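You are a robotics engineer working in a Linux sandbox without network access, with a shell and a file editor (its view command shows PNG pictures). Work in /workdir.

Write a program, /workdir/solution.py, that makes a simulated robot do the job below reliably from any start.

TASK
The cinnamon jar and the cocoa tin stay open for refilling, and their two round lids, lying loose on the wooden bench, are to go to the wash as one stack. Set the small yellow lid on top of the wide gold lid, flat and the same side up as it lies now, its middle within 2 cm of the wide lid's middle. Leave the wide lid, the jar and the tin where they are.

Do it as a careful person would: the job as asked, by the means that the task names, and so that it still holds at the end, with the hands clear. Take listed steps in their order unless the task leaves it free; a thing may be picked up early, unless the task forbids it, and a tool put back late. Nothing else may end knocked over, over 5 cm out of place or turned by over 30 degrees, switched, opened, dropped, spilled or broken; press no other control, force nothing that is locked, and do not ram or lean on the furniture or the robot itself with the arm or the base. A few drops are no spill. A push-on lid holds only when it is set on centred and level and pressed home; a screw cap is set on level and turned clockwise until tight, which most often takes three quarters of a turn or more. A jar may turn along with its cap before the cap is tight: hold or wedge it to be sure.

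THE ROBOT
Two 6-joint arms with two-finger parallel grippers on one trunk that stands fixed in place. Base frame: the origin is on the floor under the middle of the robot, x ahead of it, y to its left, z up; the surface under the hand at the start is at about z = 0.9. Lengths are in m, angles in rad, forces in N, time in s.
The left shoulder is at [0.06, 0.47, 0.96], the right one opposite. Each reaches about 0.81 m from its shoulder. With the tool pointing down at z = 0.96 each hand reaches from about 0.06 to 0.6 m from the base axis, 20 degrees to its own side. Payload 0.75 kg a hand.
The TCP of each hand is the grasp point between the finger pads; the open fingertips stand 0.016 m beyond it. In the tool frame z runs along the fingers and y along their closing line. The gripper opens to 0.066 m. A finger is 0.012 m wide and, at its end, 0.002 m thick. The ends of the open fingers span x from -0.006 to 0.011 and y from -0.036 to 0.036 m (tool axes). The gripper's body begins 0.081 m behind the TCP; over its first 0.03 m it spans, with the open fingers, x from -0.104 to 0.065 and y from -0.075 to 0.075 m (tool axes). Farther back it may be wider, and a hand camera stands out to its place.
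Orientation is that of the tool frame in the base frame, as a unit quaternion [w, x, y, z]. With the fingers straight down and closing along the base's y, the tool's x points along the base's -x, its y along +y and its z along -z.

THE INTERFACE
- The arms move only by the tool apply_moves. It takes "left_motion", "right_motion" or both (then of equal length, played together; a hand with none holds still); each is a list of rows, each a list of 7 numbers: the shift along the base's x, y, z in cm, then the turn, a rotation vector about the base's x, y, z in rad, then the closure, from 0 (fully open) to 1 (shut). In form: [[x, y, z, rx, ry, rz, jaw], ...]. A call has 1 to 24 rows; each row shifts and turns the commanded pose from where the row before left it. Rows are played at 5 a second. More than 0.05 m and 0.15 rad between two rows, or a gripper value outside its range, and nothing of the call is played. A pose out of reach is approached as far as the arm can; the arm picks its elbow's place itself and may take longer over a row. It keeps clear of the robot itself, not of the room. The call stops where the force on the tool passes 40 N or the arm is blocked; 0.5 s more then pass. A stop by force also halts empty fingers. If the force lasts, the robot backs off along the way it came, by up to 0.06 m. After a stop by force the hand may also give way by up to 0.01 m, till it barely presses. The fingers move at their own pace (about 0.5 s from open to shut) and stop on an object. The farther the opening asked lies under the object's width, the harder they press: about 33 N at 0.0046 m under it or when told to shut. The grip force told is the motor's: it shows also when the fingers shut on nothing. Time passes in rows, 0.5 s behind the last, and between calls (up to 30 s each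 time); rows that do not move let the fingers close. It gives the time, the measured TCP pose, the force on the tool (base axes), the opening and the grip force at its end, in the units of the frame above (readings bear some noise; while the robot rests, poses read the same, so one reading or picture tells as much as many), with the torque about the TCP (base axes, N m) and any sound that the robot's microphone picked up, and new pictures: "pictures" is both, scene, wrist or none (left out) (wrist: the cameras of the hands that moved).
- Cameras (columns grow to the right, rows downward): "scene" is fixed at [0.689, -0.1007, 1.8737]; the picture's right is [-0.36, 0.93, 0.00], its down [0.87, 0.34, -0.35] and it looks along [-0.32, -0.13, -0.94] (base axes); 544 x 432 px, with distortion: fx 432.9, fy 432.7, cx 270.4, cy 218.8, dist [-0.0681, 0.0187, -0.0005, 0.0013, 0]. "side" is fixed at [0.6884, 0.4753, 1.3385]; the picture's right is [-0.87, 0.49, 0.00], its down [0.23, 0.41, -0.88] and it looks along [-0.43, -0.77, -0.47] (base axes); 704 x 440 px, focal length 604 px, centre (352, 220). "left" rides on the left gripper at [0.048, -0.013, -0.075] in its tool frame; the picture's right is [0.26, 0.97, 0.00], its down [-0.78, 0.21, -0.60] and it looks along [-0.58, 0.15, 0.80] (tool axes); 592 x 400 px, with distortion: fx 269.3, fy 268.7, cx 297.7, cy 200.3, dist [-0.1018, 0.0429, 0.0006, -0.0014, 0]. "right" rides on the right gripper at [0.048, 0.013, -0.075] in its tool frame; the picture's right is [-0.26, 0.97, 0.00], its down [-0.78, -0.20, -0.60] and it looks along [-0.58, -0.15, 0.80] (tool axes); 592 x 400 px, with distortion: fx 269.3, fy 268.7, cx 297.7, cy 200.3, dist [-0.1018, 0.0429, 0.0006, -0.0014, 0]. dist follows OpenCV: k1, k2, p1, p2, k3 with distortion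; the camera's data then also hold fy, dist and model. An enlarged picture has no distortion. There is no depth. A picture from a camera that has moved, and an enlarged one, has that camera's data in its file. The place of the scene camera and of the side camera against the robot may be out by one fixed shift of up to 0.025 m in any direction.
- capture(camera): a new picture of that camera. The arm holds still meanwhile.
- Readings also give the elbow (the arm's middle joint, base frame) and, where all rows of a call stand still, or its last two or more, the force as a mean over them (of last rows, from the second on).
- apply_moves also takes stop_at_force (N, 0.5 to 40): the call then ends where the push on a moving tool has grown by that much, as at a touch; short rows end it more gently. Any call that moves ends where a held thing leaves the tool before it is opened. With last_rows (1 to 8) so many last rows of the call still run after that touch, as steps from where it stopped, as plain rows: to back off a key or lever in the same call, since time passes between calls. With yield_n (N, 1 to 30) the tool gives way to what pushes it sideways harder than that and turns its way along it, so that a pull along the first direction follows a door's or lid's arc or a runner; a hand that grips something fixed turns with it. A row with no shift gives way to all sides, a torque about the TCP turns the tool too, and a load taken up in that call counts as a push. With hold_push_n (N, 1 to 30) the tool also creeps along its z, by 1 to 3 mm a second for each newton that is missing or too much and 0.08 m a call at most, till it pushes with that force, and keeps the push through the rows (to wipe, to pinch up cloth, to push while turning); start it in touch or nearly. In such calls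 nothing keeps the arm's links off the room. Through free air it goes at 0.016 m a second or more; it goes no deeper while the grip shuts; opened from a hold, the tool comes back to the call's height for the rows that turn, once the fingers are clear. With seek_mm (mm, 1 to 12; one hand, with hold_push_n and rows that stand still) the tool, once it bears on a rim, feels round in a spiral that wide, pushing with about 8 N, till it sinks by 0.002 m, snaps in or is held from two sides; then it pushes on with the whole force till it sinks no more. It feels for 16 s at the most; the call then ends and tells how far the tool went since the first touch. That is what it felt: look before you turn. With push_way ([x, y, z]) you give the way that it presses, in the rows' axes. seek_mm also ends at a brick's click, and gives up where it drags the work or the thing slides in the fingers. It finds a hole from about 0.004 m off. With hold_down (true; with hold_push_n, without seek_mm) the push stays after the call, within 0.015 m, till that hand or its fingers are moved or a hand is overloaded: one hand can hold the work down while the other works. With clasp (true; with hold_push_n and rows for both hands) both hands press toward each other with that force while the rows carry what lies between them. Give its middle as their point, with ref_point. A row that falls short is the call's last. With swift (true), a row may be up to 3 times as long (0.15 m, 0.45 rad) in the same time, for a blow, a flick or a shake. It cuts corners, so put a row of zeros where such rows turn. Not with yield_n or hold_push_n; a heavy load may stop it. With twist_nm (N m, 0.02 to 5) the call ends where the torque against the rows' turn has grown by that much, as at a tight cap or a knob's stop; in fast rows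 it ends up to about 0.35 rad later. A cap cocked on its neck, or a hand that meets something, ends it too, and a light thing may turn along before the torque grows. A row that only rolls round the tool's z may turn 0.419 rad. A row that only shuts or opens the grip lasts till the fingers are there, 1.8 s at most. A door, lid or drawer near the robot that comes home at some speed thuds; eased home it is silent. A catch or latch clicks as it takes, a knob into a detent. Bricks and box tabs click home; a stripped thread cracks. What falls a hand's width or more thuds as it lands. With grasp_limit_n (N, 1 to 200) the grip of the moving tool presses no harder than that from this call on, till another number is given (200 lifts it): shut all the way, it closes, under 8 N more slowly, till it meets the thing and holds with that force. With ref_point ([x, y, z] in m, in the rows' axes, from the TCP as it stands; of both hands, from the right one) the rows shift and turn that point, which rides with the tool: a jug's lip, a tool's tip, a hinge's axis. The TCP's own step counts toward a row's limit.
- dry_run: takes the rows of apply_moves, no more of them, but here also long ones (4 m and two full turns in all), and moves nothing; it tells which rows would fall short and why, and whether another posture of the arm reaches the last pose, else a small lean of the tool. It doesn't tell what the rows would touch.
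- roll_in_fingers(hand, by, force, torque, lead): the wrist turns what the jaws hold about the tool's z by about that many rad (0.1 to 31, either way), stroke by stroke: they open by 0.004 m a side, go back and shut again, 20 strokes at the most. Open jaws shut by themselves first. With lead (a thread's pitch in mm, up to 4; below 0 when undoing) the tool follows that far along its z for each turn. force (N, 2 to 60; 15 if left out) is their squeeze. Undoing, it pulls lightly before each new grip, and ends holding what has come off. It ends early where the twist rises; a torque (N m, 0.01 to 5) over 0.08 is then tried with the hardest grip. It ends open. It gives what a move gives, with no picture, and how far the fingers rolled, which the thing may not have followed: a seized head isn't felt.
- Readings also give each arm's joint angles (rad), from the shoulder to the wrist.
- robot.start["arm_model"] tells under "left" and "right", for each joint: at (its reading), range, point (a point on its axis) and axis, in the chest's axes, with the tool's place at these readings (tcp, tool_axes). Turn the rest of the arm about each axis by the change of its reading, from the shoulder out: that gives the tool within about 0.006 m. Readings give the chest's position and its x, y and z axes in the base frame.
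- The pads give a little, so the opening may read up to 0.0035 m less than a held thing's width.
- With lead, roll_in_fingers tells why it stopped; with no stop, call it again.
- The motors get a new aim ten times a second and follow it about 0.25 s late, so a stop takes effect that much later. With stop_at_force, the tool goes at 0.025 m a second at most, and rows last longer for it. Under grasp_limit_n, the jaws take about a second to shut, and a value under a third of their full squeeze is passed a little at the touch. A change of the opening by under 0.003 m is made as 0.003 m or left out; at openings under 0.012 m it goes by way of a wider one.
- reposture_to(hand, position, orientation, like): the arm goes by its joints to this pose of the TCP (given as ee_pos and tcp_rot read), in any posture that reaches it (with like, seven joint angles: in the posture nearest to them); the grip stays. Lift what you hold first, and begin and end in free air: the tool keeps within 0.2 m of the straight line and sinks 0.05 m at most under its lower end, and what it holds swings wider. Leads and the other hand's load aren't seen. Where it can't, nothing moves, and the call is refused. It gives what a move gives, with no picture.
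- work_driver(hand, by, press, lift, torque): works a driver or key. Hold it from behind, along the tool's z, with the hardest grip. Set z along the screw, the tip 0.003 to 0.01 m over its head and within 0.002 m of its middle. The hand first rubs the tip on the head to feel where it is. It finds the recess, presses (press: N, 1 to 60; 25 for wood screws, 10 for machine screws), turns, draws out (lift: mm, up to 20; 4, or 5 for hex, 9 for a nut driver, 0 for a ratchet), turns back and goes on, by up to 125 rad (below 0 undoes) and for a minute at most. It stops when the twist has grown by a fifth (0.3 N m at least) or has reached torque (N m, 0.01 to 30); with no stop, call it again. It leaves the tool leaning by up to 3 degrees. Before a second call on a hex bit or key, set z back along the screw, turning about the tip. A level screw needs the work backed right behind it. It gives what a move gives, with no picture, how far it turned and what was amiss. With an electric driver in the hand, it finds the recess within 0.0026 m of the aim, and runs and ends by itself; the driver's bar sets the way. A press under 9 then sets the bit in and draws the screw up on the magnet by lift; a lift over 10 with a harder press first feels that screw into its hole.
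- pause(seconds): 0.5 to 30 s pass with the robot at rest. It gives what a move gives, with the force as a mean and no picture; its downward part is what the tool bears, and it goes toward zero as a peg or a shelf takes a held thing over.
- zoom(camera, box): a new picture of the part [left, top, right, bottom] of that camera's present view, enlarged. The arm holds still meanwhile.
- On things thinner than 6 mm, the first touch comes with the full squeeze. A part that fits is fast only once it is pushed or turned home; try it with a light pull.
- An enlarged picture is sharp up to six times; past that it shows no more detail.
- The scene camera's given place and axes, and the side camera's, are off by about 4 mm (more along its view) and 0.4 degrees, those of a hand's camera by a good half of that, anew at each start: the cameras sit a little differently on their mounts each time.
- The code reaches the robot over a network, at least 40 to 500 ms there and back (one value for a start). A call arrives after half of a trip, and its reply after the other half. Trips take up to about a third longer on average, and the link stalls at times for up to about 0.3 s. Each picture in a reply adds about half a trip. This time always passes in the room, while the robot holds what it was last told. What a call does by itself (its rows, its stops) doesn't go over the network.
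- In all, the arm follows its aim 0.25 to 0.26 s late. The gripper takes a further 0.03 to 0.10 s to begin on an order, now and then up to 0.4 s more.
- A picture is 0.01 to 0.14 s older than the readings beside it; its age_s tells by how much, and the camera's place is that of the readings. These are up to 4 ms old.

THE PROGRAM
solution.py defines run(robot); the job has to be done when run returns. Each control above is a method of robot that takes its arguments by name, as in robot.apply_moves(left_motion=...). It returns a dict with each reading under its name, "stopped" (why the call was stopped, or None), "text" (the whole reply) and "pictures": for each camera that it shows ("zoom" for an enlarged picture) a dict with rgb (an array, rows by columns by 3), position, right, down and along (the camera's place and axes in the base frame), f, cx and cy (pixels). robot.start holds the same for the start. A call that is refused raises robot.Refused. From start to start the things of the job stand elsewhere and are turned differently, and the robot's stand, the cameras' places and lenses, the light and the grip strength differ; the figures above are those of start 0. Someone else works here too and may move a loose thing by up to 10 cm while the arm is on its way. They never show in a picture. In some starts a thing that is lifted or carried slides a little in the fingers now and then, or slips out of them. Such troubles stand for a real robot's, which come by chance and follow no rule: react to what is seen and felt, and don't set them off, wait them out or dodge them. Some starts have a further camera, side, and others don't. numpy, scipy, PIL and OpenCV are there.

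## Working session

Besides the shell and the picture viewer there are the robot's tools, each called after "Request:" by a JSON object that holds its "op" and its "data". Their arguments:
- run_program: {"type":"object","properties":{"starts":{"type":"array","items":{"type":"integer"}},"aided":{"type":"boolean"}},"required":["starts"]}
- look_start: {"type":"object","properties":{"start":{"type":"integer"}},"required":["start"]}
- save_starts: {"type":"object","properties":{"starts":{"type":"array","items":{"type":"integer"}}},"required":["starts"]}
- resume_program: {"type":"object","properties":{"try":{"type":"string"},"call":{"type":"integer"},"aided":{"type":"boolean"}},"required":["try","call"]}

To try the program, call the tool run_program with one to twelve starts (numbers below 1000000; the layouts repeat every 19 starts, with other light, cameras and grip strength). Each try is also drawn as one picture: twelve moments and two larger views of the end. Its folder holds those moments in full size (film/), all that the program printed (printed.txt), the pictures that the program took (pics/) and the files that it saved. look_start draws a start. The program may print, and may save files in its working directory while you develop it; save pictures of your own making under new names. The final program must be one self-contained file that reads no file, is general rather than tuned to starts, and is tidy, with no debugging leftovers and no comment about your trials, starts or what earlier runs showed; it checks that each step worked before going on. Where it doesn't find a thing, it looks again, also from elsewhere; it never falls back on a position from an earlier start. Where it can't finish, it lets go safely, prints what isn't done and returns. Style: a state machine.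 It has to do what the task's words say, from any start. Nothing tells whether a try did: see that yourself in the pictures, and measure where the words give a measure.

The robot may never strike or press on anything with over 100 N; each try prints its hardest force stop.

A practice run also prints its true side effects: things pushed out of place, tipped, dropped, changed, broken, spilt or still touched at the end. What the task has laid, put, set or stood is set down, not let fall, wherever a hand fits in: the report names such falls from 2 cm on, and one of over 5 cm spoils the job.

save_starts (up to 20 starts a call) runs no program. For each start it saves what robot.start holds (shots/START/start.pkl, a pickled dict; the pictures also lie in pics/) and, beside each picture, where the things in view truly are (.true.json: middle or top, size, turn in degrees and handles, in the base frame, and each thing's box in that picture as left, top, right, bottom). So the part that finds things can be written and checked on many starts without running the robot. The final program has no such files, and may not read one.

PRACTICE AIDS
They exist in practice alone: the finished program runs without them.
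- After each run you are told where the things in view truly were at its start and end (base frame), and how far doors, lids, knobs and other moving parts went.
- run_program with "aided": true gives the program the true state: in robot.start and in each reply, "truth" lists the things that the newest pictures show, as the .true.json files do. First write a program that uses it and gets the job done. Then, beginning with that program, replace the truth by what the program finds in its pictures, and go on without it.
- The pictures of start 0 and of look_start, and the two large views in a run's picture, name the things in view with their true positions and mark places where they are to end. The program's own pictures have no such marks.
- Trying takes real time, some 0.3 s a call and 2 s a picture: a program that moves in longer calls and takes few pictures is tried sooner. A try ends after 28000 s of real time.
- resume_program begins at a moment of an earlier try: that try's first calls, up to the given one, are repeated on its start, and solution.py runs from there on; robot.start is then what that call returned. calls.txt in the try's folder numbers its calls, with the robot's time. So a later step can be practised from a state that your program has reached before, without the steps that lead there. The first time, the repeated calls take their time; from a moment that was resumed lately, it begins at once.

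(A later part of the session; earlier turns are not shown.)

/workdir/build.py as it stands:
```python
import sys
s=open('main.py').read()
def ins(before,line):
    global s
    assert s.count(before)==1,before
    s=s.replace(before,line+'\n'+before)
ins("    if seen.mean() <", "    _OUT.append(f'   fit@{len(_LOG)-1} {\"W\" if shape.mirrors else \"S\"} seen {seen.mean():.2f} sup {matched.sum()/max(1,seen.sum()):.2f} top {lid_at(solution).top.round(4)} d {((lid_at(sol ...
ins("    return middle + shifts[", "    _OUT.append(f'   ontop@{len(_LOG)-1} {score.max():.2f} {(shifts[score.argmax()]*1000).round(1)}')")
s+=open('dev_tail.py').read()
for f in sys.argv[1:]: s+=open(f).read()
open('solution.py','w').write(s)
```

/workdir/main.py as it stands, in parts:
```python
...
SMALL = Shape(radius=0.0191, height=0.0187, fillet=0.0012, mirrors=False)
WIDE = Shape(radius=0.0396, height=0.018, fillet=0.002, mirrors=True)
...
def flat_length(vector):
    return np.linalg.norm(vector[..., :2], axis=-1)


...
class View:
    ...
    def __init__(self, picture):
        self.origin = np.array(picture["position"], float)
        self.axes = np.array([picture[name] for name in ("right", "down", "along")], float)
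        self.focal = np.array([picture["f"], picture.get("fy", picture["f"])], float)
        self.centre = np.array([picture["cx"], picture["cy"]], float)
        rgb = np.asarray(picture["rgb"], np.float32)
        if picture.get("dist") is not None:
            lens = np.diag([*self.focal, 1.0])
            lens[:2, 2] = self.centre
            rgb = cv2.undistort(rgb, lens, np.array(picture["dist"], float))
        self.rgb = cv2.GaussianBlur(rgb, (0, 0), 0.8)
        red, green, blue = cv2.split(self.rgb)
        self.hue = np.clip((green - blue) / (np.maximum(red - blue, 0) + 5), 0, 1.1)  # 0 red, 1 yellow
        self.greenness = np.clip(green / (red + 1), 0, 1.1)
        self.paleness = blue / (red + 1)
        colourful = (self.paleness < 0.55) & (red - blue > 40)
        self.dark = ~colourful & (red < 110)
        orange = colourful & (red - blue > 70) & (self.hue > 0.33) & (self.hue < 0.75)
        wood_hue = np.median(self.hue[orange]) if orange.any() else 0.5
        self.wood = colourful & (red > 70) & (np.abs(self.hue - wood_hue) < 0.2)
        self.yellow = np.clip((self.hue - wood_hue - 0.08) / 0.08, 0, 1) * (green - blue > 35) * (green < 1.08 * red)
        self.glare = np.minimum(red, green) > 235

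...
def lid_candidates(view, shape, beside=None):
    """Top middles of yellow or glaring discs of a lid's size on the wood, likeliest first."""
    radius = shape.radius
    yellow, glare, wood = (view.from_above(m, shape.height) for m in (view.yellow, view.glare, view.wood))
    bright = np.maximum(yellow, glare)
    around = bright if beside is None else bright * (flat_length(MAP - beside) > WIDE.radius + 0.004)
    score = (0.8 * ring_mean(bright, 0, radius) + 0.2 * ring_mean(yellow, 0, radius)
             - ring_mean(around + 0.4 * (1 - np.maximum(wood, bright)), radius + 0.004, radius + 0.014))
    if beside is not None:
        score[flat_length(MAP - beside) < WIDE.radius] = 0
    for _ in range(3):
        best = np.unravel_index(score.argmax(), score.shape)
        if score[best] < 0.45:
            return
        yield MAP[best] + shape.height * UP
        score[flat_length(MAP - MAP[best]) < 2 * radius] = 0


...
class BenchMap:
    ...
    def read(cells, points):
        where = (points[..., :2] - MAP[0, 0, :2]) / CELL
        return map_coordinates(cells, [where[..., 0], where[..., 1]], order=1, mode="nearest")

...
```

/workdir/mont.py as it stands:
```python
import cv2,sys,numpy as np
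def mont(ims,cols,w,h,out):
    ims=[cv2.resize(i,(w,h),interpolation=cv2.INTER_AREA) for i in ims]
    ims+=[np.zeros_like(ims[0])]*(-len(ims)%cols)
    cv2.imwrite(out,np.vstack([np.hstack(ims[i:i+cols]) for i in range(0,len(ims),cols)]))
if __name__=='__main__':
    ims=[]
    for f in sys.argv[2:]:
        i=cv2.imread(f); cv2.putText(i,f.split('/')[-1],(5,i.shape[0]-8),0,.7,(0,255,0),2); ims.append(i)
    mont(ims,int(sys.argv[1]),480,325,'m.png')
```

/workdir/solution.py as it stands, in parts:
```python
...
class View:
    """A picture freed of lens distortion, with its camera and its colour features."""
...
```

View /workdir/m.png

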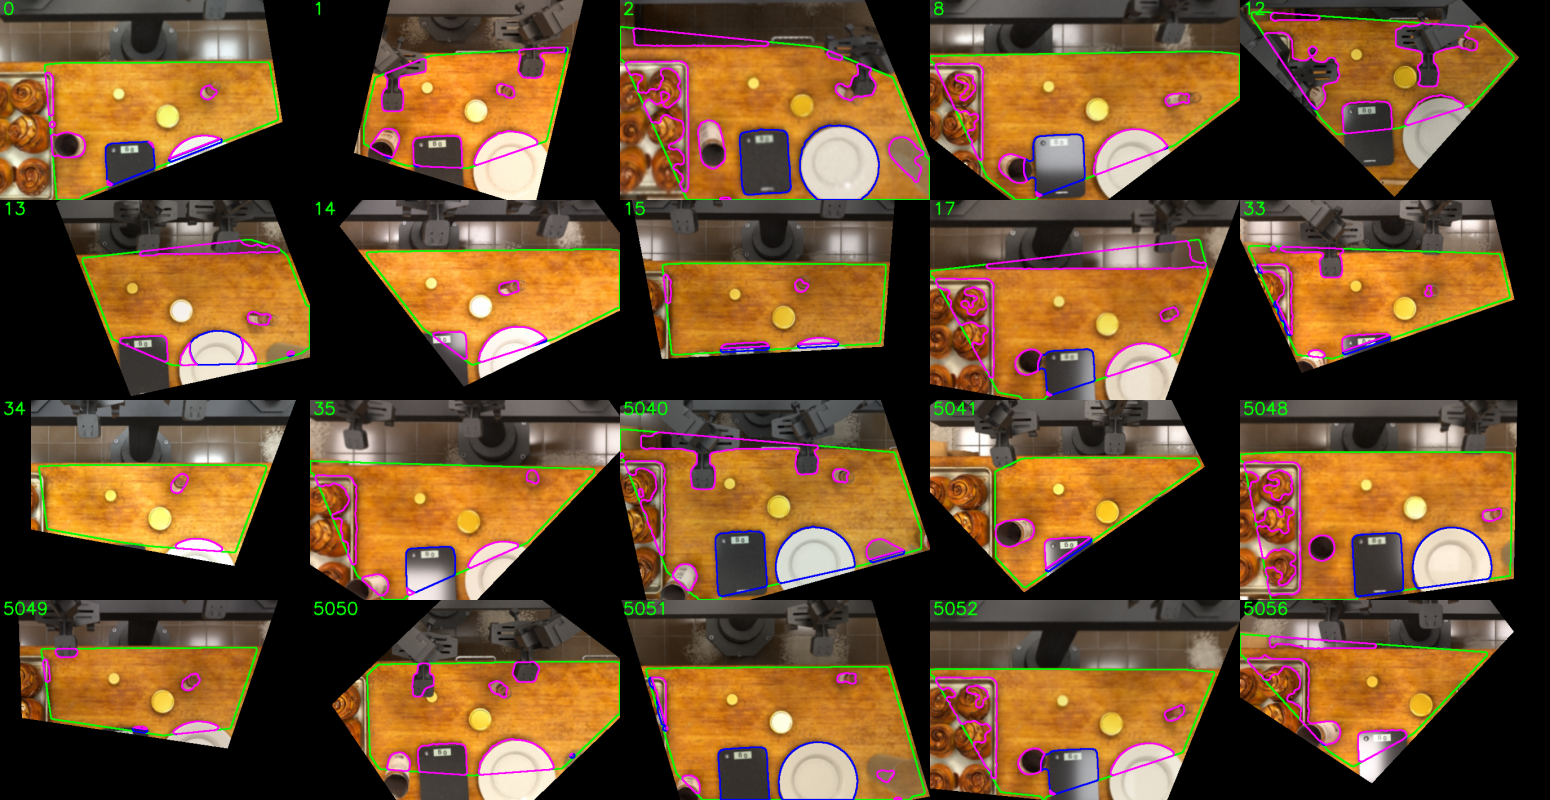

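```bash
cd /workdir; python3 - <<'E'
import pickle,cv2,json,numpy as np
from solution import *
from mont import mont
ims=[]
for s in (5042,):
    d=pickle.load(open(f'shots/{s}/start.pkl','rb')); v=View(d['pictures']['scene'])
    t=max([t for t in json.load(open(f'shots/{s}/pics/000_scene.true.json'))['things'] if t['name']=='lid'],key=lambda t:t['size'][0]); b=t['box']; x,y=(b[0]+b[2])//2,(b[1]+b[3])//2
    print(v.rgb[y,x-32:x+1:3].round().tolist(), np.percentile(v.rgb.reshape(-1,3),[99,99.9,100],axis=0))
    ims+=[d['pictures']['scene']['rgb'][:,:,::-1],cv2.resize(d['pictures']['scene']['rgb'][y-40:y+40,x-50:x+50,::-1],None,fx=5,fy=5)]
mont(ims,2,450,360,'m.png')
E
```

```text
[[219.0, 138.0, 37.0], [205.0, 126.0, 39.0], [192.0, 120.0, 42.0], [184.0, 117.0, 39.0], [212.0, 169.0, 114.0], [208.0, 189.0, 156.0], [238.0, 234.0, 226.0], [236.0, 234.0, 230.0], [236.0, 234.0, 230.0], [236.0, 235.0, 231.0], [236.0, 235.0, 230.0]] [[236.84599213 225.044561   209.79838135]
 [240.95450916 234.94352477 230.77452576]
 [248.69841003 236.18823242 232.74772644]]
```

View /workdir/m.png

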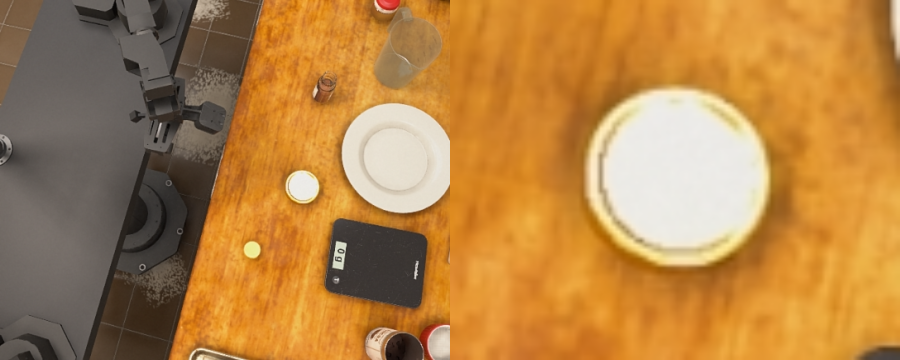

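```bash
cd /workdir; python3 - <<'E'
s=open('main.py').read()
s=s.replace("self.glare = np.minimum(red, green) > 235","self.glare = (green > max(165, 0.9 * green.max())) & (self.greenness > 0.85)")
s=s.replace("if score[best] < 0.45:","if score[best] < 0.38:")
open('main.py','w').write(s)
E
python3 build.py; cat > t1.py <<'E'
from solution import *
import pickle,json,glob,sys
for cam in('scene','side'):
  n=0
  for s in sorted(int(p.split('/')[1]) for p in glob.glob('shots/*')):
    d=pickle.load(open(f'shots/{s}/start.pkl','rb')); v=View(d['pictures'][cam])
    T=[np.array(t['centre']) for t in sorted([t for t in json.load(open(f'shots/{s}/pics/000_scene.true.json'))['things'] if t['name']=='lid'],key=lambda t:t['size'][0])]
    W=list(lid_candidates(v,WIDE)); S=list(lid_candidates(v,SMALL,W[0] if W else None))
    e=[[int(1000*flat_length(c-t)) for c in C] for C,t in((S,T[0]),(W,T[1]))]
    if any(len(x)!=1 or x[0]>(30 if cam=='scene' else 70) for x in e): print(cam,s,e,end='; ')
    else: n+=1
  print(cam,n)
E
python3 t1.py
```

```text
scene 0 [[17, 182, 153], [19]]; scene 1 [[10, 157, 233], [10]]; scene 2 [[16, 153, 207], [16]]; scene 3 [[15, 178, 216], [16]]; scene 4 [[14, 197, 220], [14]]; scene 5 [[11, 184, 228], [11]]; scene 6 [[20, 195, 167], [19]]; scene 7 [[11, 147, 220], [9]]; scene 8 [[10, 157, 193], [10]]; scene 9 [[21, 196, 247], [20]]; scene 10 [[21, 158, 212], [21]]; scene 11 [[23, 206, 130], [24]]; scene 12 [[11, 188, 153], [10]]; scene 14 [[16, 193], [18]]; scene 15 [[13, 189, 145], [13]]; scene 16 [[16, 211, 135], [18]]; scene 17 [[16, 150, 164], [15]]; scene 18 [[17, 192, 166], [17]]; scene 19 [[24, 132, 161], [23]]; scene 20 [[20, 185, 146], [21]]; scene 21 [[5, 244, 205], [4]]; scene 22 [[20, 166, 233], [22]]; scene 23 [[14, 140, 153], [12]]; scene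 24 [[12, 234, 205], [12]]; scene 25 [[25, 253, 203], [29]]; scene 26 [[10, 246, 231], [7]]; scene 27 [[8, 153, 188], [8]]; scene 28 [[21, 215, 164], [20]]; scene 29 [[24, 128, 201], [25]]; scene 30 [[18, 220, 213], [18]]; scene 31 [[20, 158, 201], [24]]; scene 32 [[20, 174, 138], [20]]; scene 33 [[7, 185, 221], [4]]; scene 34 [[17, 225, 189], [17]]; scene 35 [[14, 187, 140], [14]]; scene 36 [[8, 159, 168], [7]]; scene 37 [[7, 174, 148], [8]]; scene 38 [[19, 192, 144], [19]]; scene 39 [[16, 215, 176], [14]]; scene 5040 [[20, 205, 165], [20]]; scene 5041 [[18, 189, 210], [16]]; scene 5043 [[16, 187, 137], [16]]; scene 5044 [[20, 254, 192], [20]]; scene 5045 [[20, 223, 146], [17]]; scene 5046 [[18, 214, 237], [18]]; scene 5047 [[24, 173, 226], [24]]; scene 5048 [[16, 171, 137], [14]]; scene 5049 [[18, 138, 165], [18]]; scene 5050 [[24, 236, 182], [22]]; scene 5051 [[14, 150, 165], [14]]; scene 5052 [[12, 235, 187], [13]]; scene 5053 [[19, 165, 194], [21]]; scene 5054 [[18, 149, 217], [14]]; scene 5055 [[22, 128, 140], [22]]; scene 5056 [[16, 182, 163], [16]]; scene 5057 [[14, 151, 172], [15]]; scene 5058 [[22, 226, 172], [24]]; scene 5059 [[14, 222, 161], [17]]; scene 2
side 0 [[15, 220, 166], [15]]; side 1 [[22, 169, 201], [20]]; side 2 [[12, 183, 159], [14, 197]]; side 3 [[20, 163, 232], [17]]; side 4 [[12, 195, 148], [12]]; side 5 [[20, 225, 162], [18]]; side 6 [[20, 165, 193], [18]]; side 7 [[20, 145, 143], [18]]; side 8 [[18, 221, 224], [18, 172]]; side 9 [[21, 243, 237], [18]]; side 10 [[26, 221, 235], [22]]; side 11 [[11, 212, 161], [14]]; side 12 [[12, 218, 154], [12]]; side 13 [[24, 215, 172], [22]]; side 14 [[24, 199, 237], [18]]; side 15 [[16, 163, 215], [16, 188]]; side 16 [[18, 191, 213], [18, 187]]; side 17 [[28, 159, 210], [24]]; side 18 [[29, 220, 169], [25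]]; side 19 [[12, 212], [16]]; side 20 [[12, 168, 218], [12]]; side 21 [[17, 230, 210], [14]]; side 22 [[16, 156, 204], [16]]; side 23 [[25, 139, 144], [23]]; side 24 [[10, 155, 184], [10]]; side 25 [[20, 168, 220], [18]]; side 26 [[12, 185, 237], [10]]; side 27 [[14, 152], [12]]; side 28 [[18, 214, 236], [17]]; side 29 [[27, 146, 119], [28, 225]]; side 30 [[12, 211, 181], [18]]; side 31 [[32, 130, 70], [31, 221]]; side 32 [[18, 144, 189], [17]]; side 33 [[13, 162, 193], [13]]; side 34 [[18, 132, 158], [16]]; side 35 [[14, 167, 207], [14]]; side 36 [[174, 236, 17], [14, 205]]; side 37 [[14, 185, 155], [15]]; side 38 [[22, 226, 216], [17]]; side 39 [[10, 221, 185], [8]]; side 5040 [[18, 206, 163], [18]]; side 5041 [[12, 169, 215], [12]]; side 5042 [[147, 212, 189], [20, 242]]; side 5043 [[11, 211, 205], [15]]; side 5044 [[4, 159, 225], [6, 199]]; side 5045 [[33, 137, 200], [34, 224]]; side 5046 [[15, 220, 162], [13]]; side 5047 [[26, 231, 199], [24]]; side 5048 [[14, 186, 144], [10]]; side 5049 [[18, 190, 142], [18]]; side 5050 [[16, 175, 166], [18]]; side 5051 [[12, 151, 198], [11]]; side 5052 [[24, 188, 200], [21]]; side 5053 [[27, 238, 247], [21]]; side 5054 [[21, 189, 138], [20, 193]]; side 5055 [[11, 208, 181], [16]]; side 5056 [[12, 162, 155], [15]]; side 5057 [[10, 191, 227], [10]]; side 5058 [[29, 249, 227], [24]]; side 5059 [[11, 195, 148], [12]]; side 0
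```

Request:
{"op": "run_program", "data": {"starts": [1,2,13,15,17,5042]}}

```text
start 1: the program ran to its end; ended at 50 s after 41 calls; force stops 0; side effects: none; picture: runs/006_start1/film.png
truly, at the start (base frame, m): lid middle [0.45, -0.14, 0.909], turned -90.0 degrees; lid middle [0.53, 0.03, 0.909], turned -90.0 degrees; cinnamon jar middle [0.455, 0.125, 0.95], turned 60.0 degrees; cinnamon roll middle [0.461, -0.449, 0.931]; cocoa tin middle [0.635, -0.277, 0.963], turned -100.0 degrees; kitchen scale tare button middle [0.647, -0.16, 0.919], slid to -0.0 (shut 0.0, open 0.002); cinnamon roll middle [0.594, -0.447, 0.932]; cinnamon roll middle [0.469, -0.568, 0.93]; utensil drawer middle [0.521, 0.05, 0.765], slid to 0.0 (shut 0.0, open 0.38); kitchen scale middle [0.73, -0.1, 0.909], turned -87.0 degrees; cinnamon roll middle [0.592, -0.568, 0.929]
truly, at the end (base frame, m): lid middle [0.525, 0.029, 0.927], turned -85.0 degrees; lid middle [0.53, 0.03, 0.909], turned -90.0 degrees; cinnamon roll middle [0.461, -0.449, 0.931]; cinnamon roll middle [0.469, -0.568, 0.93]; cinnamon roll middle [0.594, -0.447, 0.932]; cinnamon roll middle [0.465, -0.695, 0.932]; cinnamon jar middle [0.455, 0.125, 0.95], turned 60.0 degrees; cinnamon roll middle [0.592, -0.568, 0.929]; cocoa tin middle [0.635, -0.277, 0.963], turned -100.0 degrees; dial middle [0.64, 0.55, 0.948], turned to 0.0 degrees (shut 0.0, open 355.0)
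truly, parts that move: kitchen scale tare button slides from 0 (shut) to 2 (open) mm: -0 at the start, -0 to -0 on the way, -0 at the end; utensil drawer slides from 0 (shut) to 380 (open) mm: 0 at the start, 0 to 0 on the way, 0 at the end; dial turns from 0 (shut) to 355 (open) degrees: 0 at the start, 0 to 0 on the way, 0 at the end
The lids are stacked, 7 mm off centre.

start 2: the program ran to its end; ended at 63 s after 43 calls; force stops 0; side effects: none; picture: runs/006_start2/film.png
truly, at the start (base frame, m): lid middle [0.45, -0.09, 0.909], turned -90.0 degrees; lid middle [0.53, 0.08, 0.909], turned -90.0 degrees; cinnamon roll middle [0.455, -0.767, 0.929]; cinnamon roll middle [0.465, -0.645, 0.932]; cinnamon jar middle [0.476, 0.224, 0.95], turned 85.0 degrees; cinnamon roll middle [0.452, -0.911, 0.929]; cinnamon roll middle [0.469, -0.518, 0.93]; cinnamon roll middle [0.603, -0.781, 0.929]; cinnamon roll middle [0.599, -0.632, 0.933]; sheet pan middle [0.6, -0.65, 0.912], turned -90.0 degrees; baking paper middle [0.605, -0.645, 0.902], its own corners [[0.402, -0.339, 0.902], [0.4, -0.95, 0.902], [0.807, -0.95, 0.902], [0.807, -0.339, 0.902]], 100% lying open; cinnamon roll middle [0.615, -0.896, 0.931]; cinnamon roll middle [0.592, -0.518, 0.929]; cinnamon roll middle [0.461, -0.399, 0.931]; utensil drawer middle [0.521, 0.1, 0.765], slid to 0.0 (shut 0.0, open 0.38); cinnamon roll middle [0.726, -0.765, 0.928]
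truly, at the end (base frame, m): lid middle [0.531, 0.079, 0.927], turned -30.0 degrees; lid middle [0.532, 0.079, 0.909], turned -90.0 degrees; cinnamon roll middle [0.461, -0.399, 0.931]; cinnamon roll middle [0.469, -0.518, 0.93]; cinnamon jar middle [0.476, 0.224, 0.95], turned 85.0 degrees; cinnamon roll middle [0.465, -0.645, 0.932]; cinnamon roll middle [0.594, -0.396, 0.932]; cinnamon roll middle [0.592, -0.518, 0.929]; cocoa tin middle [0.628, -0.245, 0.963], turned 91.0 degrees; cinnamon roll middle [0.599, -0.632, 0.933]; cinnamon roll middle [0.455, -0.767, 0.929]
truly, parts that move: utensil drawer slides from 0 (shut) to 380 (open) mm: 0 at the start, 0 to 0 on the way, 0 at the end; kitchen scale tare button slides from 0 (shut) to 2 (open) mm: -0 at the start, -0 to -0 on the way, -0 at the end
The lids are stacked, 2 mm off centre.

start 13: the program ran to its end; ended at 52 s after 41 calls; force stops 0; side effects: none; picture: runs/006_start13/film.png
truly, at the start (base frame, m): lid middle [0.45, -0.09, 0.909], turned -90.0 degrees; lid middle [0.53, 0.08, 0.909], turned -90.0 degrees; cinnamon roll middle [0.461, -0.399, 0.931]; utensil drawer middle [0.521, 0.1, 0.765], slid to 0.0 (shut 0.0, open 0.38); cinnamon jar middle [0.555, 0.339, 0.95], turned 108.0 degrees; kitchen scale tare button middle [0.647, -0.109, 0.919], slid to -0.0 (shut 0.0, open 0.002); cocoa tin middle [0.664, -0.242, 0.963], turned 180.0 degrees
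truly, at the end (base frame, m): lid middle [0.529, 0.081, 0.927], turned -75.0 degrees; lid middle [0.53, 0.076, 0.909], turned -90.0 degrees; cinnamon roll middle [0.461, -0.399, 0.931]; cinnamon roll middle [0.469, -0.518, 0.93]; cinnamon jar middle [0.555, 0.339, 0.95], turned 108.0 degrees; cinnamon roll middle [0.465, -0.645, 0.932]; cinnamon roll middle [0.594, -0.396, 0.932]; cinnamon roll middle [0.592, -0.518, 0.929]; cinnamon roll middle [0.455, -0.767, 0.929]; cinnamon roll middle [0.599, -0.632, 0.933]
truly, parts that move: utensil drawer slides from 0 (shut) to 380 (open) mm: 0 at the start, 0 to 0 on the way, 0 at the end; kitchen scale tare button slides from 0 (shut) to 2 (open) mm: -0 at the start, -0 to -0 on the way, -0 at the end
The lids are stacked, 5 mm off centre.

start 15: the program ran to its end; ended at 55 s after 44 calls; force stops 0; side effects: none; picture: runs/006_start15/film.png
truly, at the start (base frame, m): lid middle [0.5, -0.14, 0.909], turned -90.0 degrees; lid middle [0.58, 0.03, 0.909], turned -90.0 degrees; cinnamon jar middle [0.468, 0.091, 0.95], turned 24.0 degrees; cinnamon roll middle [0.511, -0.449, 0.931]
truly, at the end (base frame, m): lid middle [0.586, 0.025, 0.927], turned -38.0 degrees; lid middle [0.582, 0.033, 0.909], turned -90.0 degrees; cinnamon roll middle [0.511, -0.449, 0.931]; cinnamon roll middle [0.519, -0.568, 0.93]; cinnamon roll middle [0.515, -0.695, 0.932]; cinnamon roll middle [0.644, -0.446, 0.932]; cinnamon jar middle [0.468, 0.091, 0.95], turned 24.0 degrees
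truly, parts that move: kitchen scale tare button slides from 0 (shut) to 2 (open) mm: -0 at the start, -0 to -0 on the way, -0 at the end; utensil drawer slides from 0 (shut) to 380 (open) mm: 0 at the start, 0 to 0 on the way, 0 at the end; induction plate heat dial turns from 210 (shut) to 0 (open) degrees: 210 at the start, 210 to 210 on the way, 210 at the end
The lids are stacked, 10 mm off centre.

start 17: the program ran to its end; ended at 182 s after 134 calls; force stops 0; side effects: none; picture: runs/006_start17/film.png
truly, at the start (base frame, m): lid middle [0.5, -0.09, 0.909], turned -90.0 degrees; lid middle [0.58, 0.08, 0.909], turned -90.0 degrees; cinnamon roll middle [0.505, -0.767, 0.929]; cinnamon roll middle [0.515, -0.645, 0.932]; cinnamon roll middle [0.502, -0.911, 0.929]; cinnamon jar middle [0.547, 0.289, 0.95], turned -179.0 degrees; cinnamon roll middle [0.519, -0.518, 0.93]; cinnamon roll middle [0.653, -0.781, 0.929]; cinnamon roll middle [0.649, -0.632, 0.933]; sheet pan middle [0.65, -0.65, 0.912], turned -90.0 degrees; baking paper middle [0.655, -0.645, 0.902], its own corners [[0.452, -0.339, 0.902], [0.45, -0.95, 0.902], [0.857, -0.95, 0.902], [0.857, -0.339, 0.902]], 100% lying open; cinnamon roll middle [0.511, -0.399, 0.931]; cinnamon roll middle [0.642, -0.518, 0.929]; cinnamon roll middle [0.665, -0.896, 0.931]; utensil drawer middle [0.571, 0.1, 0.765], slid to 0.0 (shut 0.0, open 0.38)
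truly, at the end (base frame, m): lid middle [0.561, 0.088, 0.927], turned -80.0 degrees; lid middle [0.58, 0.08, 0.909], turned -90.0 degrees; cinnamon roll middle [0.511, -0.399, 0.931]; cinnamon roll middle [0.519, -0.518, 0.93]; cinnamon jar middle [0.547, 0.289, 0.95], turned -179.0 degrees; cinnamon roll middle [0.515, -0.645, 0.932]; cinnamon roll middle [0.644, -0.397, 0.932]; cinnamon roll middle [0.642, -0.518, 0.929]
truly, parts that move: utensil drawer slides from 0 (shut) to 380 (open) mm: 0 at the start, 0 to 0 on the way, 0 at the end; kitchen scale tare button slides from 0 (shut) to 2 (open) mm: -0 at the start, -0 to -0 on the way, -0 at the end
Setback: the hand's camera does not show the small lid.
Setback: the hand's camera does not show the small lid.
Setback: the hand's camera does not show the small lid.
Setback: the hand's camera does not show the small lid.
Setback: the hand's camera does not show the small lid.
Setback: the hand's camera does not show the small lid.
Setback: the hand's camera does not show the small lid.
Setback: the hand's camera does not show the small lid.
Setback: the hand's camera does not show the small lid.
Setback: 10 rounds did not stack the lids.
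Not done: the small lid is not seen on the middle of the wide lid; 10 rounds did not stack the lids.

start 5042: the program ran to its end; ended at 193 s after 137 calls; force stops 0; side effects: none; picture: runs/006_start5042/film.png
truly, at the start (base frame, m): lid middle [0.5, -0.09, 0.909], turned -90.0 degrees; lid middle [0.58, 0.08, 0.909], turned -90.0 degrees; cinnamon roll middle [0.505, -0.767, 0.929]; cinnamon roll middle [0.515, -0.645, 0.932]; cinnamon roll middle [0.502, -0.911, 0.929]; cinnamon roll middle [0.519, -0.518, 0.93]; cinnamon roll middle [0.649, -0.632, 0.933]; cinnamon roll middle [0.653, -0.781, 0.929]; sheet pan middle [0.65, -0.65, 0.912], turned -90.0 degrees; baking paper middle [0.655, -0.645, 0.902], its own corners [[0.452, -0.339, 0.902], [0.45, -0.95, 0.902], [0.857, -0.95, 0.902], [0.857, -0.339, 0.902]], 100% lying open; cinnamon roll middle [0.511, -0.399, 0.931]; cinnamon roll middle [0.642, -0.518, 0.929]; cinnamon roll middle [0.665, -0.896, 0.931]; cinnamon jar middle [0.579, 0.322, 0.95], turned -177.0 degrees; utensil drawer middle [0.571, 0.1, 0.765], slid to 0.0 (shut 0.0, open 0.38)
truly, at the end (base frame, m): lid middle [0.559, 0.088, 0.927], turned -78.0 degrees; lid middle [0.58, 0.08, 0.909], turned -90.0 degrees; cinnamon roll middle [0.511, -0.399, 0.931]; cinnamon roll middle [0.519, -0.518, 0.93]; cinnamon jar middle [0.579, 0.322, 0.95], turned -177.0 degrees; cinnamon roll middle [0.515, -0.645, 0.932]; cinnamon roll middle [0.644, -0.397, 0.932]; cinnamon roll middle [0.642, -0.518, 0.929]
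truly, parts that move: utensil drawer slides from 0 (shut) to 380 (open) mm: 0 at the start, 0 to 0 on the way, 0 at the end; kitchen scale tare button slides from 0 (shut) to 2 (open) mm: -0 at the start, -0 to -0 on the way, -0 at the end
Setback: the hand's camera does not show the small lid.
Setback: the hand's camera does not show the small lid.
Setback: the hand's camera does not show the small lid.
Setback: the hand's camera does not show the small lid.
Setback: the hand's camera does not show the small lid.
Setback: the hand's camera does not show the small lid.
Setback: the hand's camera does not show the small lid.
Setback: the hand's camera does not show the small lid.
Setback: the hand's camera does not show the small lid.
Setback: 10 rounds did not stack the lids.
Not done: the small lid is not seen on the middle of the wide lid; 10 rounds did not stack the lids.
```

```bash
cd /workdir; sed -n '9,80p' runs/006_start17/out.txt | cut -c1-130; echo; sed -n '/^GRIP/,/^SURVEY/p' runs/006_start15/out.txt| cut -c1-130
```

```text
   ontop@8 0.36 [20.6 -6.   0. ]
   fit@9 S seen 1.00 sup 0.89 top [ 0.5129 -0.0945  0.9107] d [-1.1  3.5 -8. ] ax [-1.6  3.4]
 small [ 0.515 -0.096  0.919] wide [0.594 0.074 0.918]
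PLAN
 left lean 49 cost 1.89 (0.68 0.51) to [0.594 0.074 0.937] off [0. 0. 0.] cpu 0.0
REACH
  10 left t13.3 p[0.2669, 0.4211, 1.1399] F8 w0.066   err [-0.7  0.1 -0.7] spare 170
  11 left t17.7 p[0.4638, -0.0342, 1.0954] F22 w0.066   err [ -0.8  -0.7 -14.6] spare 38
  12 left t19.7 p[0.4635, -0.0349, 1.0027] F11 w0.066   err [-1.1 -1.4  0.5] spare 81
   fit@14 S seen 0.85 sup 0.89 top [ 0.506  -0.0882  0.9063] d [ -8.9   7.8 -12.4] ax [ 0.9 -4. ]
PLAN
 left lean 46 cost 0.83 (0.42 0.41) to [0.594 0.074 0.937] off [-0.009  0.008 -0.012] cpu 0.0
REACH
  15 left t21.5 p[0.4602, -0.0283, 0.9935] F17 w0.066   err [ 2.   0.1 -0.4] spare 83
   fit@17 S seen 1.00 sup 0.90 top [ 0.5028 -0.0855  0.9087] d [-3.2  2.7  2.4] ax [ 0.9 -4.2]
ALIGN
  18 left t24.2 p[0.4716, -0.0473, 0.9495] F22 w0.066   err [-2.5  4.5 -0.5] spare 72
   fit@19 S seen 1.00 sup 0.93 top [ 0.5041 -0.0862  0.9101] d [ 1.3 -0.7  1.4] ax [ 1.5 -3.7]
  20 left t26.1 p[0.4874, -0.0689, 0.9341] F27 w0.066   err [-0.6 -1.6  1.5] spare 51
   fit@21 S seen 1.00 sup 0.86 top [ 0.5036 -0.0861  0.9113] d [-0.5  0.1  1.3] ax [ 2.3 -4.1]
  22 left t27.7 p[0.4948, -0.0769, 0.9224] F26 w0.066   err [-0.7 -0.4  0.3] spare 43
   fit@23 S seen 1.00 sup 0.75 top [ 0.5045 -0.0863  0.9116] d [ 0.9 -0.1  0.2] ax [ 2.2 -3.6]
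  24 left t29.2 p[0.5017, -0.0825, 0.9147] F30 w0.066   err [0.2 0.2 0. ] spare 35
   fit@25 S seen 1.00 sup 0.70 top [ 0.5036 -0.0862  0.9121] d [-0.8  0.1  0.5] ax [ 1.7 -4.6]
GRIP
  26 left t32.5 p[0.502, -0.083, 0.9144] F13 w0.0384  
 held [-1.  -0.9  4.8] tilt [ 2.1 -4.6] rel [ -0.4   1.  -18.9]
LIFT
  27 left t34.3 p[0.5043, -0.0844, 0.943] F6 w0.0384   err [ 2.3 -1.4 -7.4] spare 24
  28 left t35.3 p[0.504, -0.0843, 0.9474] F35 w0.0384   err [ 2.  -1.3 -3. ] spare 26
CARRY
  29 left t38.1 p[0.5658, 0.097, 0.9589] F23 w0.0382   err [-1.3  0.6  8.2] spare 103
   fit@30 S seen 0.61 sup 0.56 top [0.5883 0.0855 0.9549] d [19.8 -8.3 -1.4] ax [ 4.9 -5.1]
   fit@30 W seen 1.00 sup 0.68 top [0.5829 0.0831 0.909 ] d [ 0.2 -0.6 -2.4] ax [ 1.5 -0. ]
 held [-14.4   4.1  20.8] tilt [ 4.9 -5.1] rel [ 3.8  4.1 27.3]
LOWER
  31 left t40.2 p[0.5594, 0.0987, 0.9445] F21 w0.0382   err [1.4 2.8 3.6] spare 113
   fit@32 W seen 0.58 sup 1.00 top [0.5819 0.0836 0.911 ] d [-1.1  0.5  2. ] ax [ 0.3 -1.4]
  33 left t42.1 p[0.5577, 0.0952, 0.9369] F11 w0.0382   err [-3.2  1.7  3.1] spare 114
   fit@34 W seen 0.47 sup 1.00 top [0.5822 0.0837 0.911 ] d [0.4 0.1 0. ] ax [-0.  -1.4]
  35 left t43.6 p[0.5608, 0.093, 0.9333] F20 w0.0382   err [-0.5 -0.6 -0.6] spare 111
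   fit@36 W seen 0.43 sup 1.00 top [0.583  0.0834 0.91  ] d [ 0.8 -0.2 -1. ] ax [ 1.1 -2.7]
 held [-14.4   4.1  20.8] tilt [ 4.7 -5.3] rel [-1.2 -0.3  0.8]
RELEASE
  37 left t46.3 p[0.5609, 0.0934, 0.9332] F2 w0.066  
WITHDRAW
  38 left t48.1 p[0.5542, 0.0967, 0.9595] F13 w0.066   err [ 2.1 -3.1 -4.1] spare 111
  39 left t49.7 p[0.5165, 0.124, 1.0142] F18 w0.066   err [ 3.2 -2.4  6.3] spare 138
SURVEY
  40 left t51.3 p[0.5175, 0.1232, 1.107] F10 w0.066   err [ 1.  -0.8 -3. ] spare 90
  41 left t54.7 p[0.2708, 0.4212, 1.1603] F12 w0.066   err [ 0.6  1.2 20.3] spare 155
  42 left t55.7 p[0.2682, 0.4204, 1.1413] F12 w0.066   err [-2.   0.4  1.3] spare 168
   fit@44 W seen 1.00 sup 0.82 top [0.5899 0.0811 0.896 ] d [ -2.1   7.1 -22. ] ax [ 0.9 -2.7]
   ontop@44 0.81 [-19.3   7.3   0. ]
 small [0.575 0.081 0.937] wide [0.594 0.074 0.918]
PLAN
 left lean 31 cost 0.70 (0.00 0.00) to [0.594 0.074 0.937] off [-0.011  0.01  -0.007] cpu 0.0
REACH
  45 left t57.6 p[0.2681, 0.4204, 1.1409] F10 w0.066   err [-0.1  0.  -0.4] spare 169
  46 left t61.2 p[0.5228, 0.1254, 1.098] F26 w0.066   err [  3.5   1.2 -12. ] spare 32
  47 left t62.8 p[0.5184, 0.1215, 1.0346] F25 w0.066   err [-0.9 -2.7 -0.4] spare 74
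   fit@49 S seen 1.00 sup 0.48 top [0.5391 0.0953 0.956 ] d [-24.3   4.4  25.9] ax [-13.   -8.6]
SURVEY
  50 left t64.9 p[0.5159, 0.1211, 1.1107] F27 w0.066   err [-2.5 -0.4  0.7] spare 37
  51 left t68.5 p[0.2736, 0.422, 1.1651] F15 w0.066   err [ 3.4  2.  25.1] spare 149
  52 left t69.5 p[0.269, 0.4214, 1.1377] F13 w0.066   err [-1.2  1.4 -2.3] spare 172
   fit@54 W seen 1.00 sup 0.82 top [0.5898 0.0812 0.8956] d [ -2.2   7.2 -22.4] ax [ 1.1 -2.7]
   ontop@54 0.80 [-18.6   8.    0. ]
 small [0.575 0.082 0.937] wide [0.594 0.074 0.918]
PLAN
 left lean 31 cost 0.70 (0.00 0.00) to [0.594 0.074 0.937] off [-0.011  0.01  -0.007] cpu 0.0
REACH

GRIP
  28 right t32.7 p[0.4948, -0.1304, 0.9266] F6 w0.0384  
 held [-2.6  0.1  5.7] tilt [-2.5  3. ] rel [  3.    0.5 -17.1]
LIFT
  29 right t34.5 p[0.4944, -0.1298, 0.9561] F9 w0.0384   err [-0.4  0.6 -6.5] spare 151
  30 right t35.5 p[0.4958, -0.1293, 0.9622] F9 w0.0384   err [ 1.   1.1 -0.4] spare 150
CARRY
  31 right t38.5 p[0.5666, 0.0209, 0.9641] F27 w0.0384   err [-1.4  2.   3. ] spare 28
   fit@32 S seen 0.56 sup 0.54 top [0.5711 0.0255 0.9609] d [ 1.5 -0.5 -1.4] ax [-1.5  0.6]
   fit@32 W seen 0.77 sup 0.65 top [0.5831 0.0331 0.9063] d [  3.9  -4.7 -16.3] ax [-0.1  2.5]
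 held [-2.6  0.1  5.7] tilt [ 1.  -2.7] rel [-13.9  -6.1  37.3]
LOWER
  33 right t41.1 p[0.5766, 0.0208, 0.9332] F26 w0.0384   err [-1.4 -1.9 -1.5] spare 26
   fit@34 W seen 0.60 sup 0.81 top [0.5745 0.0322 0.9085] d [-8.6 -0.8  2.2] ax [-0.8  4.2]
  35 right t42.6 p[0.5777, 0.0236, 0.9332] F8 w0.0384   err [ 5.8 -2.6  5.3] spare 26
   fit@36 W seen 0.58 sup 0.77 top [0.5756 0.034  0.9098] d [1.1 1.7 1.4] ax [-1.7  4.4]
 held [-2.6  0.1  5.7] tilt [ 0.5 -2.9] rel [ 5.  -4.2  3. ]
RELEASE
  37 right t44.5 p[0.5772, 0.0248, 0.9322] F8 w0.0661  
WITHDRAW
  38 right t46.3 p[0.5692, 0.0189, 0.9515] F27 w0.0661   err [ -2.2   3.9 -10.4] spare 30
  39 right t47.9 p[0.5431, -0.0266, 1.0018] F25 w0.0661   err [1.  0.4 5. ] spare 66
SURVEY
```

```bash
cd /workdir; cat > pv.py <<'E'
import cv2,numpy as np,pickle,sys
from mont import mont
ims=[]
for a in sys.argv[2:]:
    run,idx=a.split(':'); n,s=run.split('_'); L=pickle.load(open(f'runs/{int(n):03d}_start{s}/log.pkl','rb'))
    for i in map(int,idx.split(',')):
        (c,p),=L[i][2]['pictures'].items()
        im=p['rgb'][0:250,130:470] if c in('left','right') else p['rgb']
        im=cv2.resize(im[:,:,::-1],(310,228),interpolation=cv2.INTER_AREA); cv2.putText(im,f"{s}:{i}",(5,220),0,.5,(0,255,0),1); ims.append(im)
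mont(ims,int(sys.argv[1]),310,228,'m.png')
E
python3 pv.py 4 6_17:30,34,44,49 6_15:32,34,36,44
```

```text
(no output)
```

View /workdir/m.png

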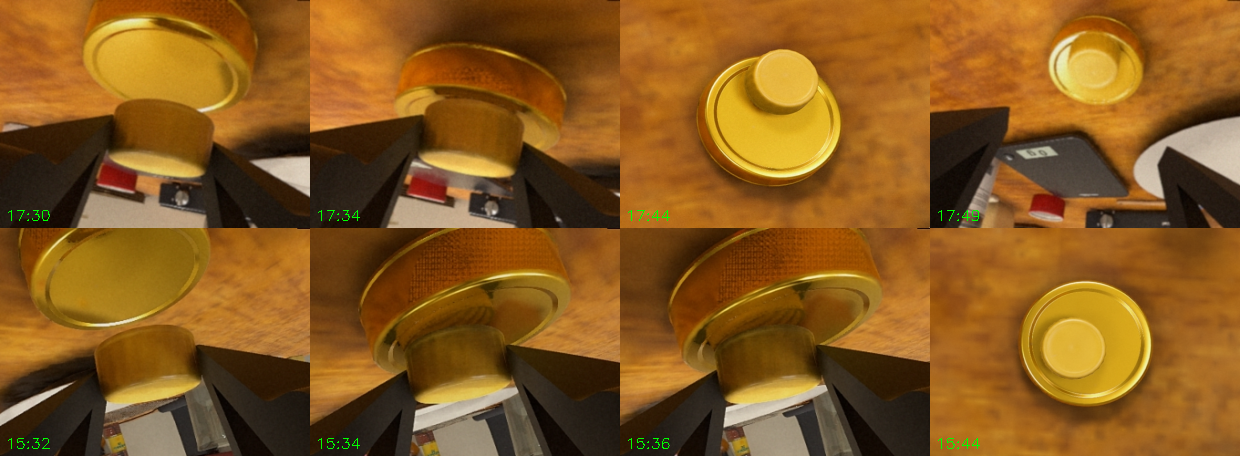

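```bash
cd /workdir; sed -n '/^PLAN/,/^GRIP/p' runs/006_start15/out.txt| cut -c1-130; for s in 1 2 13 5042; do echo == $s; sed -n '/^CARRY/,/^RELEASE/p' runs/006_start$s/out.txt| grep -v '^[A-Z]' | cut -c1-130; done
```

```text
PLAN
 right lean 46 cost 3.02 (1.07 1.04) to [0.567 0.029 0.937] off [0. 0. 0.] cpu 0.0
REACH
  10 right t12.1 p[0.2687, -0.4194, 1.1396] F12 w0.0661   err [-0.3  0.  -0.3] spare 169
  11 right t15.1 p[0.4263, -0.1861, 1.1045] F5 w0.0661   err [ 0.4  0.3 -5.5] spare 176
  12 right t16.7 p[0.4259, -0.1836, 1.0094] F7 w0.0661   err [-0.   2.8  3.1] spare 235
   fit@14 S seen 1.00 sup 0.99 top [ 0.4968 -0.1392  0.9137] d [10.4  0.3 -5. ] ax [-0.7  6.5]
PLAN
 right lean 49 cost 2.97 (1.90 0.95) to [0.567 0.029 0.937] off [ 0.01   0.    -0.005] cpu 0.0
REACH
  15 right t19.0 p[0.426, -0.1828, 1.1034] F8 w0.0661   err [ 0.1  0.8 -6.6] spare 176
  16 right t21.2 p[0.4171, -0.1495, 1.1109] F15 w0.0661   err [-0.1 -0.3  0.9] spare 145
  17 right t22.8 p[0.4174, -0.1477, 1.0034] F7 w0.0661   err [0.2 1.5 6.2] spare 199
   fit@19 S seen 1.00 sup 1.00 top [ 0.5028 -0.1342  0.9268] d [ 6.   5.  13.1] ax [-1.5  4.1]
ALIGN
  20 right t25.3 p[0.4554, -0.1385, 0.9591] F14 w0.0661   err [-1.1 -1.4 -6.6] spare 180
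   fit@21 S seen 1.00 sup 1.00 top [ 0.4999 -0.132   0.9257] d [-2.9  2.2 -1.2] ax [-1.8  3.2]
  22 right t27.0 p[0.4723, -0.1339, 0.9476] F15 w0.0661   err [-1.7 -0.3  0.8] spare 170
   fit@23 S seen 1.00 sup 0.98 top [ 0.4997 -0.1317  0.9246] d [-0.2  0.3 -1.1] ax [-2.4  4.2]
  24 right t28.6 p[0.4871, -0.1337, 0.9328] F13 w0.0661   err [ 0.5 -1.1 -1.8] spare 165
   fit@25 S seen 1.00 sup 0.92 top [ 0.499  -0.1312  0.9235] d [-0.7  0.5 -1.1] ax [-2.7  3.9]
  26 right t30.1 p[0.4926, -0.1319, 0.9251] F14 w0.0661   err [-1.6 -0.3 -1.2] spare 162
   fit@27 S seen 1.00 sup 0.92 top [ 0.4985 -0.1312  0.9233] d [-0.5  0.  -0.1] ax [-2.1  3.4]
GRIP
== 1
  28 right t33.3 p[0.5231, 0.0034, 0.9535] F25 w0.0382   err [ 2.1 -2.3 -0.4] spare 43
   fit@29 S seen 0.46 sup 0.43 top [0.5261 0.0074 0.9489] d [-1.1  1.1 -0.2] ax [1.3 0.6]
   fit@29 W seen 0.58 sup 0.97 top [0.5328 0.0209 0.9142] d [-3.3  0.7  1.4] ax [ 2.5 -0.5]
 held [-1.3 -0.9  6.5] tilt [2.  0.9] rel [ -6.2 -14.8  16.2]
  30 right t35.1 p[0.5265, 0.0139, 0.9454] F27 w0.0382   err [ 0.7 -0.7  0.4] spare 35
   fit@31 W seen 0.58 sup 0.80 top [0.5333 0.021  0.9142] d [ 0.5  0.1 -0.1] ax [ 2.4 -0.4]
  32 right t36.7 p[0.5287, 0.0183, 0.9358] F25 w0.0382   err [-1.2 -0.1 -0.3] spare 32
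   fit@33 W seen 0.50 sup 0.77 top [0.534  0.0212 0.914 ] d [ 0.7  0.1 -0.1] ax [ 1.6 -0.6]
 held [-1.3 -0.9  6.5] tilt [2.1 1.3] rel [-1.8 -0.4 -1.3]
== 2
  28 left t42.6 p[0.5048, 0.0807, 0.9679] F2 w0.0386   err [-2.6 -3.6  2.4] spare 62
   fit@29 S seen 0.80 sup 0.22 top [0.5291 0.0872 0.9511] d [ 21.4   7.9 -12. ] ax [ 0.7 -6.7]
   fit@29 W seen 0.58 sup 0.77 top [0.5222 0.0774 0.9186] d [-4.  -6.7 -5.4] ax [-0.9  2.4]
 held [ 0.7 -1.9  5.4] tilt [-0.4 -4.9] rel [-14.4   3.4  25.8]
  30 left t45.4 p[0.5124, 0.0798, 0.9569] F20 w0.0386   err [-1.9  3.2  6.2] spare 60
   fit@31 W seen 0.63 sup 0.87 top [0.5229 0.0779 0.9186] d [ 0.7  0.4 -0. ] ax [-1.4  2.3]
  32 left t47.3 p[0.5151, 0.0771, 0.9507] F23 w0.0386   err [0.2 0.  0.1] spare 58
   fit@33 W seen 0.60 sup 0.81 top [0.5232 0.0779 0.9188] d [0.3 0.1 0.2] ax [-2.5  1.9]
  34 left t49.5 p[0.5208, 0.0766, 0.9431] F25 w0.0386   err [ 0.6 -1.2  1.3] spare 56
   fit@35 W seen 0.53 sup 0.84 top [0.5252 0.0772 0.9188] d [ 1.9 -0.7  0. ] ax [-2.2  2.3]
 held [ 0.7 -1.9  5.4] tilt [-0.4 -4.7] rel [-1.4 -0.5  0.9]
== 13
  28 left t36.0 p[0.5223, 0.1008, 0.9555] F23 w0.038   err [ 0.1 -2.6  1.5] spare 98
   fit@29 S seen 0.39 sup 0.32 top [0.5298 0.0972 0.9493] d [ 3.7  1.5 -2.5] ax [1.9 0.8]
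   fit@29 W seen 0.67 sup 0.70 top [0.5383 0.0883 0.9054] d [-0.   0.2 -8.3] ax [ 5.5 -0.3]
 held [-3.1 -1.6  6.5] tilt [ 2.8 -1.2] rel [-13.2   7.8  27.7]
  30 left t38.4 p[0.528, 0.0994, 0.9426] F18 w0.038   err [-3.7  3.2  6.8] spare 98
   fit@31 W seen 0.53 sup 1.00 top [0.5362 0.09   0.913 ] d [-2.1  1.7  7.6] ax [3.1 2.8]
  32 left t40.1 p[0.5339, 0.0948, 0.9369] F18 w0.038   err [ 0.6 -0.   2.7] spare 93
   fit@33 W seen 0.52 sup 0.94 top [0.5383 0.0887 0.9134] d [ 2.  -1.4  0.4] ax [3.9 2.6]
 held [-3.1 -1.6  6.5] tilt [ 2.3 -0.8] rel [-1.3  1.3  1.2]
== 5042
  29 left t39.5 p[0.5629, 0.0807, 0.9627] F22 w0.0377   err [-0.7 -2.7 14.4] spare 95
   fit@30 S seen 0.60 sup 0.60 top [0.5844 0.0692 0.9562] d [ 18.7 -10.5  -3.9] ax [ 5.9 -0.1]
   fit@30 W seen 0.83 sup 0.70 top [0.582  0.0737 0.9073] d [ 2.8  0.9 -1.7] ax [-0.3 -1.8]
 held [-11.8   3.8  21.9] tilt [ 5.9 -0.1] rel [ 0.5 -4.4 30.3]
  31 left t41.9 p[0.5586, 0.0888, 0.9421] F19 w0.0377   err [0.2 0.7 0.8] spare 109
   fit@32 W seen 0.58 sup 0.83 top [0.5796 0.0723 0.9091] d [-2.4 -1.4  1.8] ax [-1.9 -3. ]
  33 left t43.7 p[0.5591, 0.0882, 0.9384] F16 w0.0377   err [-0.8  4.5  4.5] spare 110
   fit@34 W seen 0.53 sup 0.94 top [0.5784 0.0722 0.9095] d [-1.1 -0.1  0.4] ax [-2.3 -4. ]
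  35 left t45.3 p[0.559, 0.0838, 0.9343] F17 w0.0377   err [ 0.2  0.2 -0.1] spare 108
   fit@36 W seen 0.48 sup 0.90 top [0.5792 0.0722 0.9101] d [ 0.8 -0.   0.6] ax [-3.  -3.6]
 held [-11.8   3.8  21.9] tilt [ 5.5 -0.4] rel [-0.5  0.3 -0.8]
```

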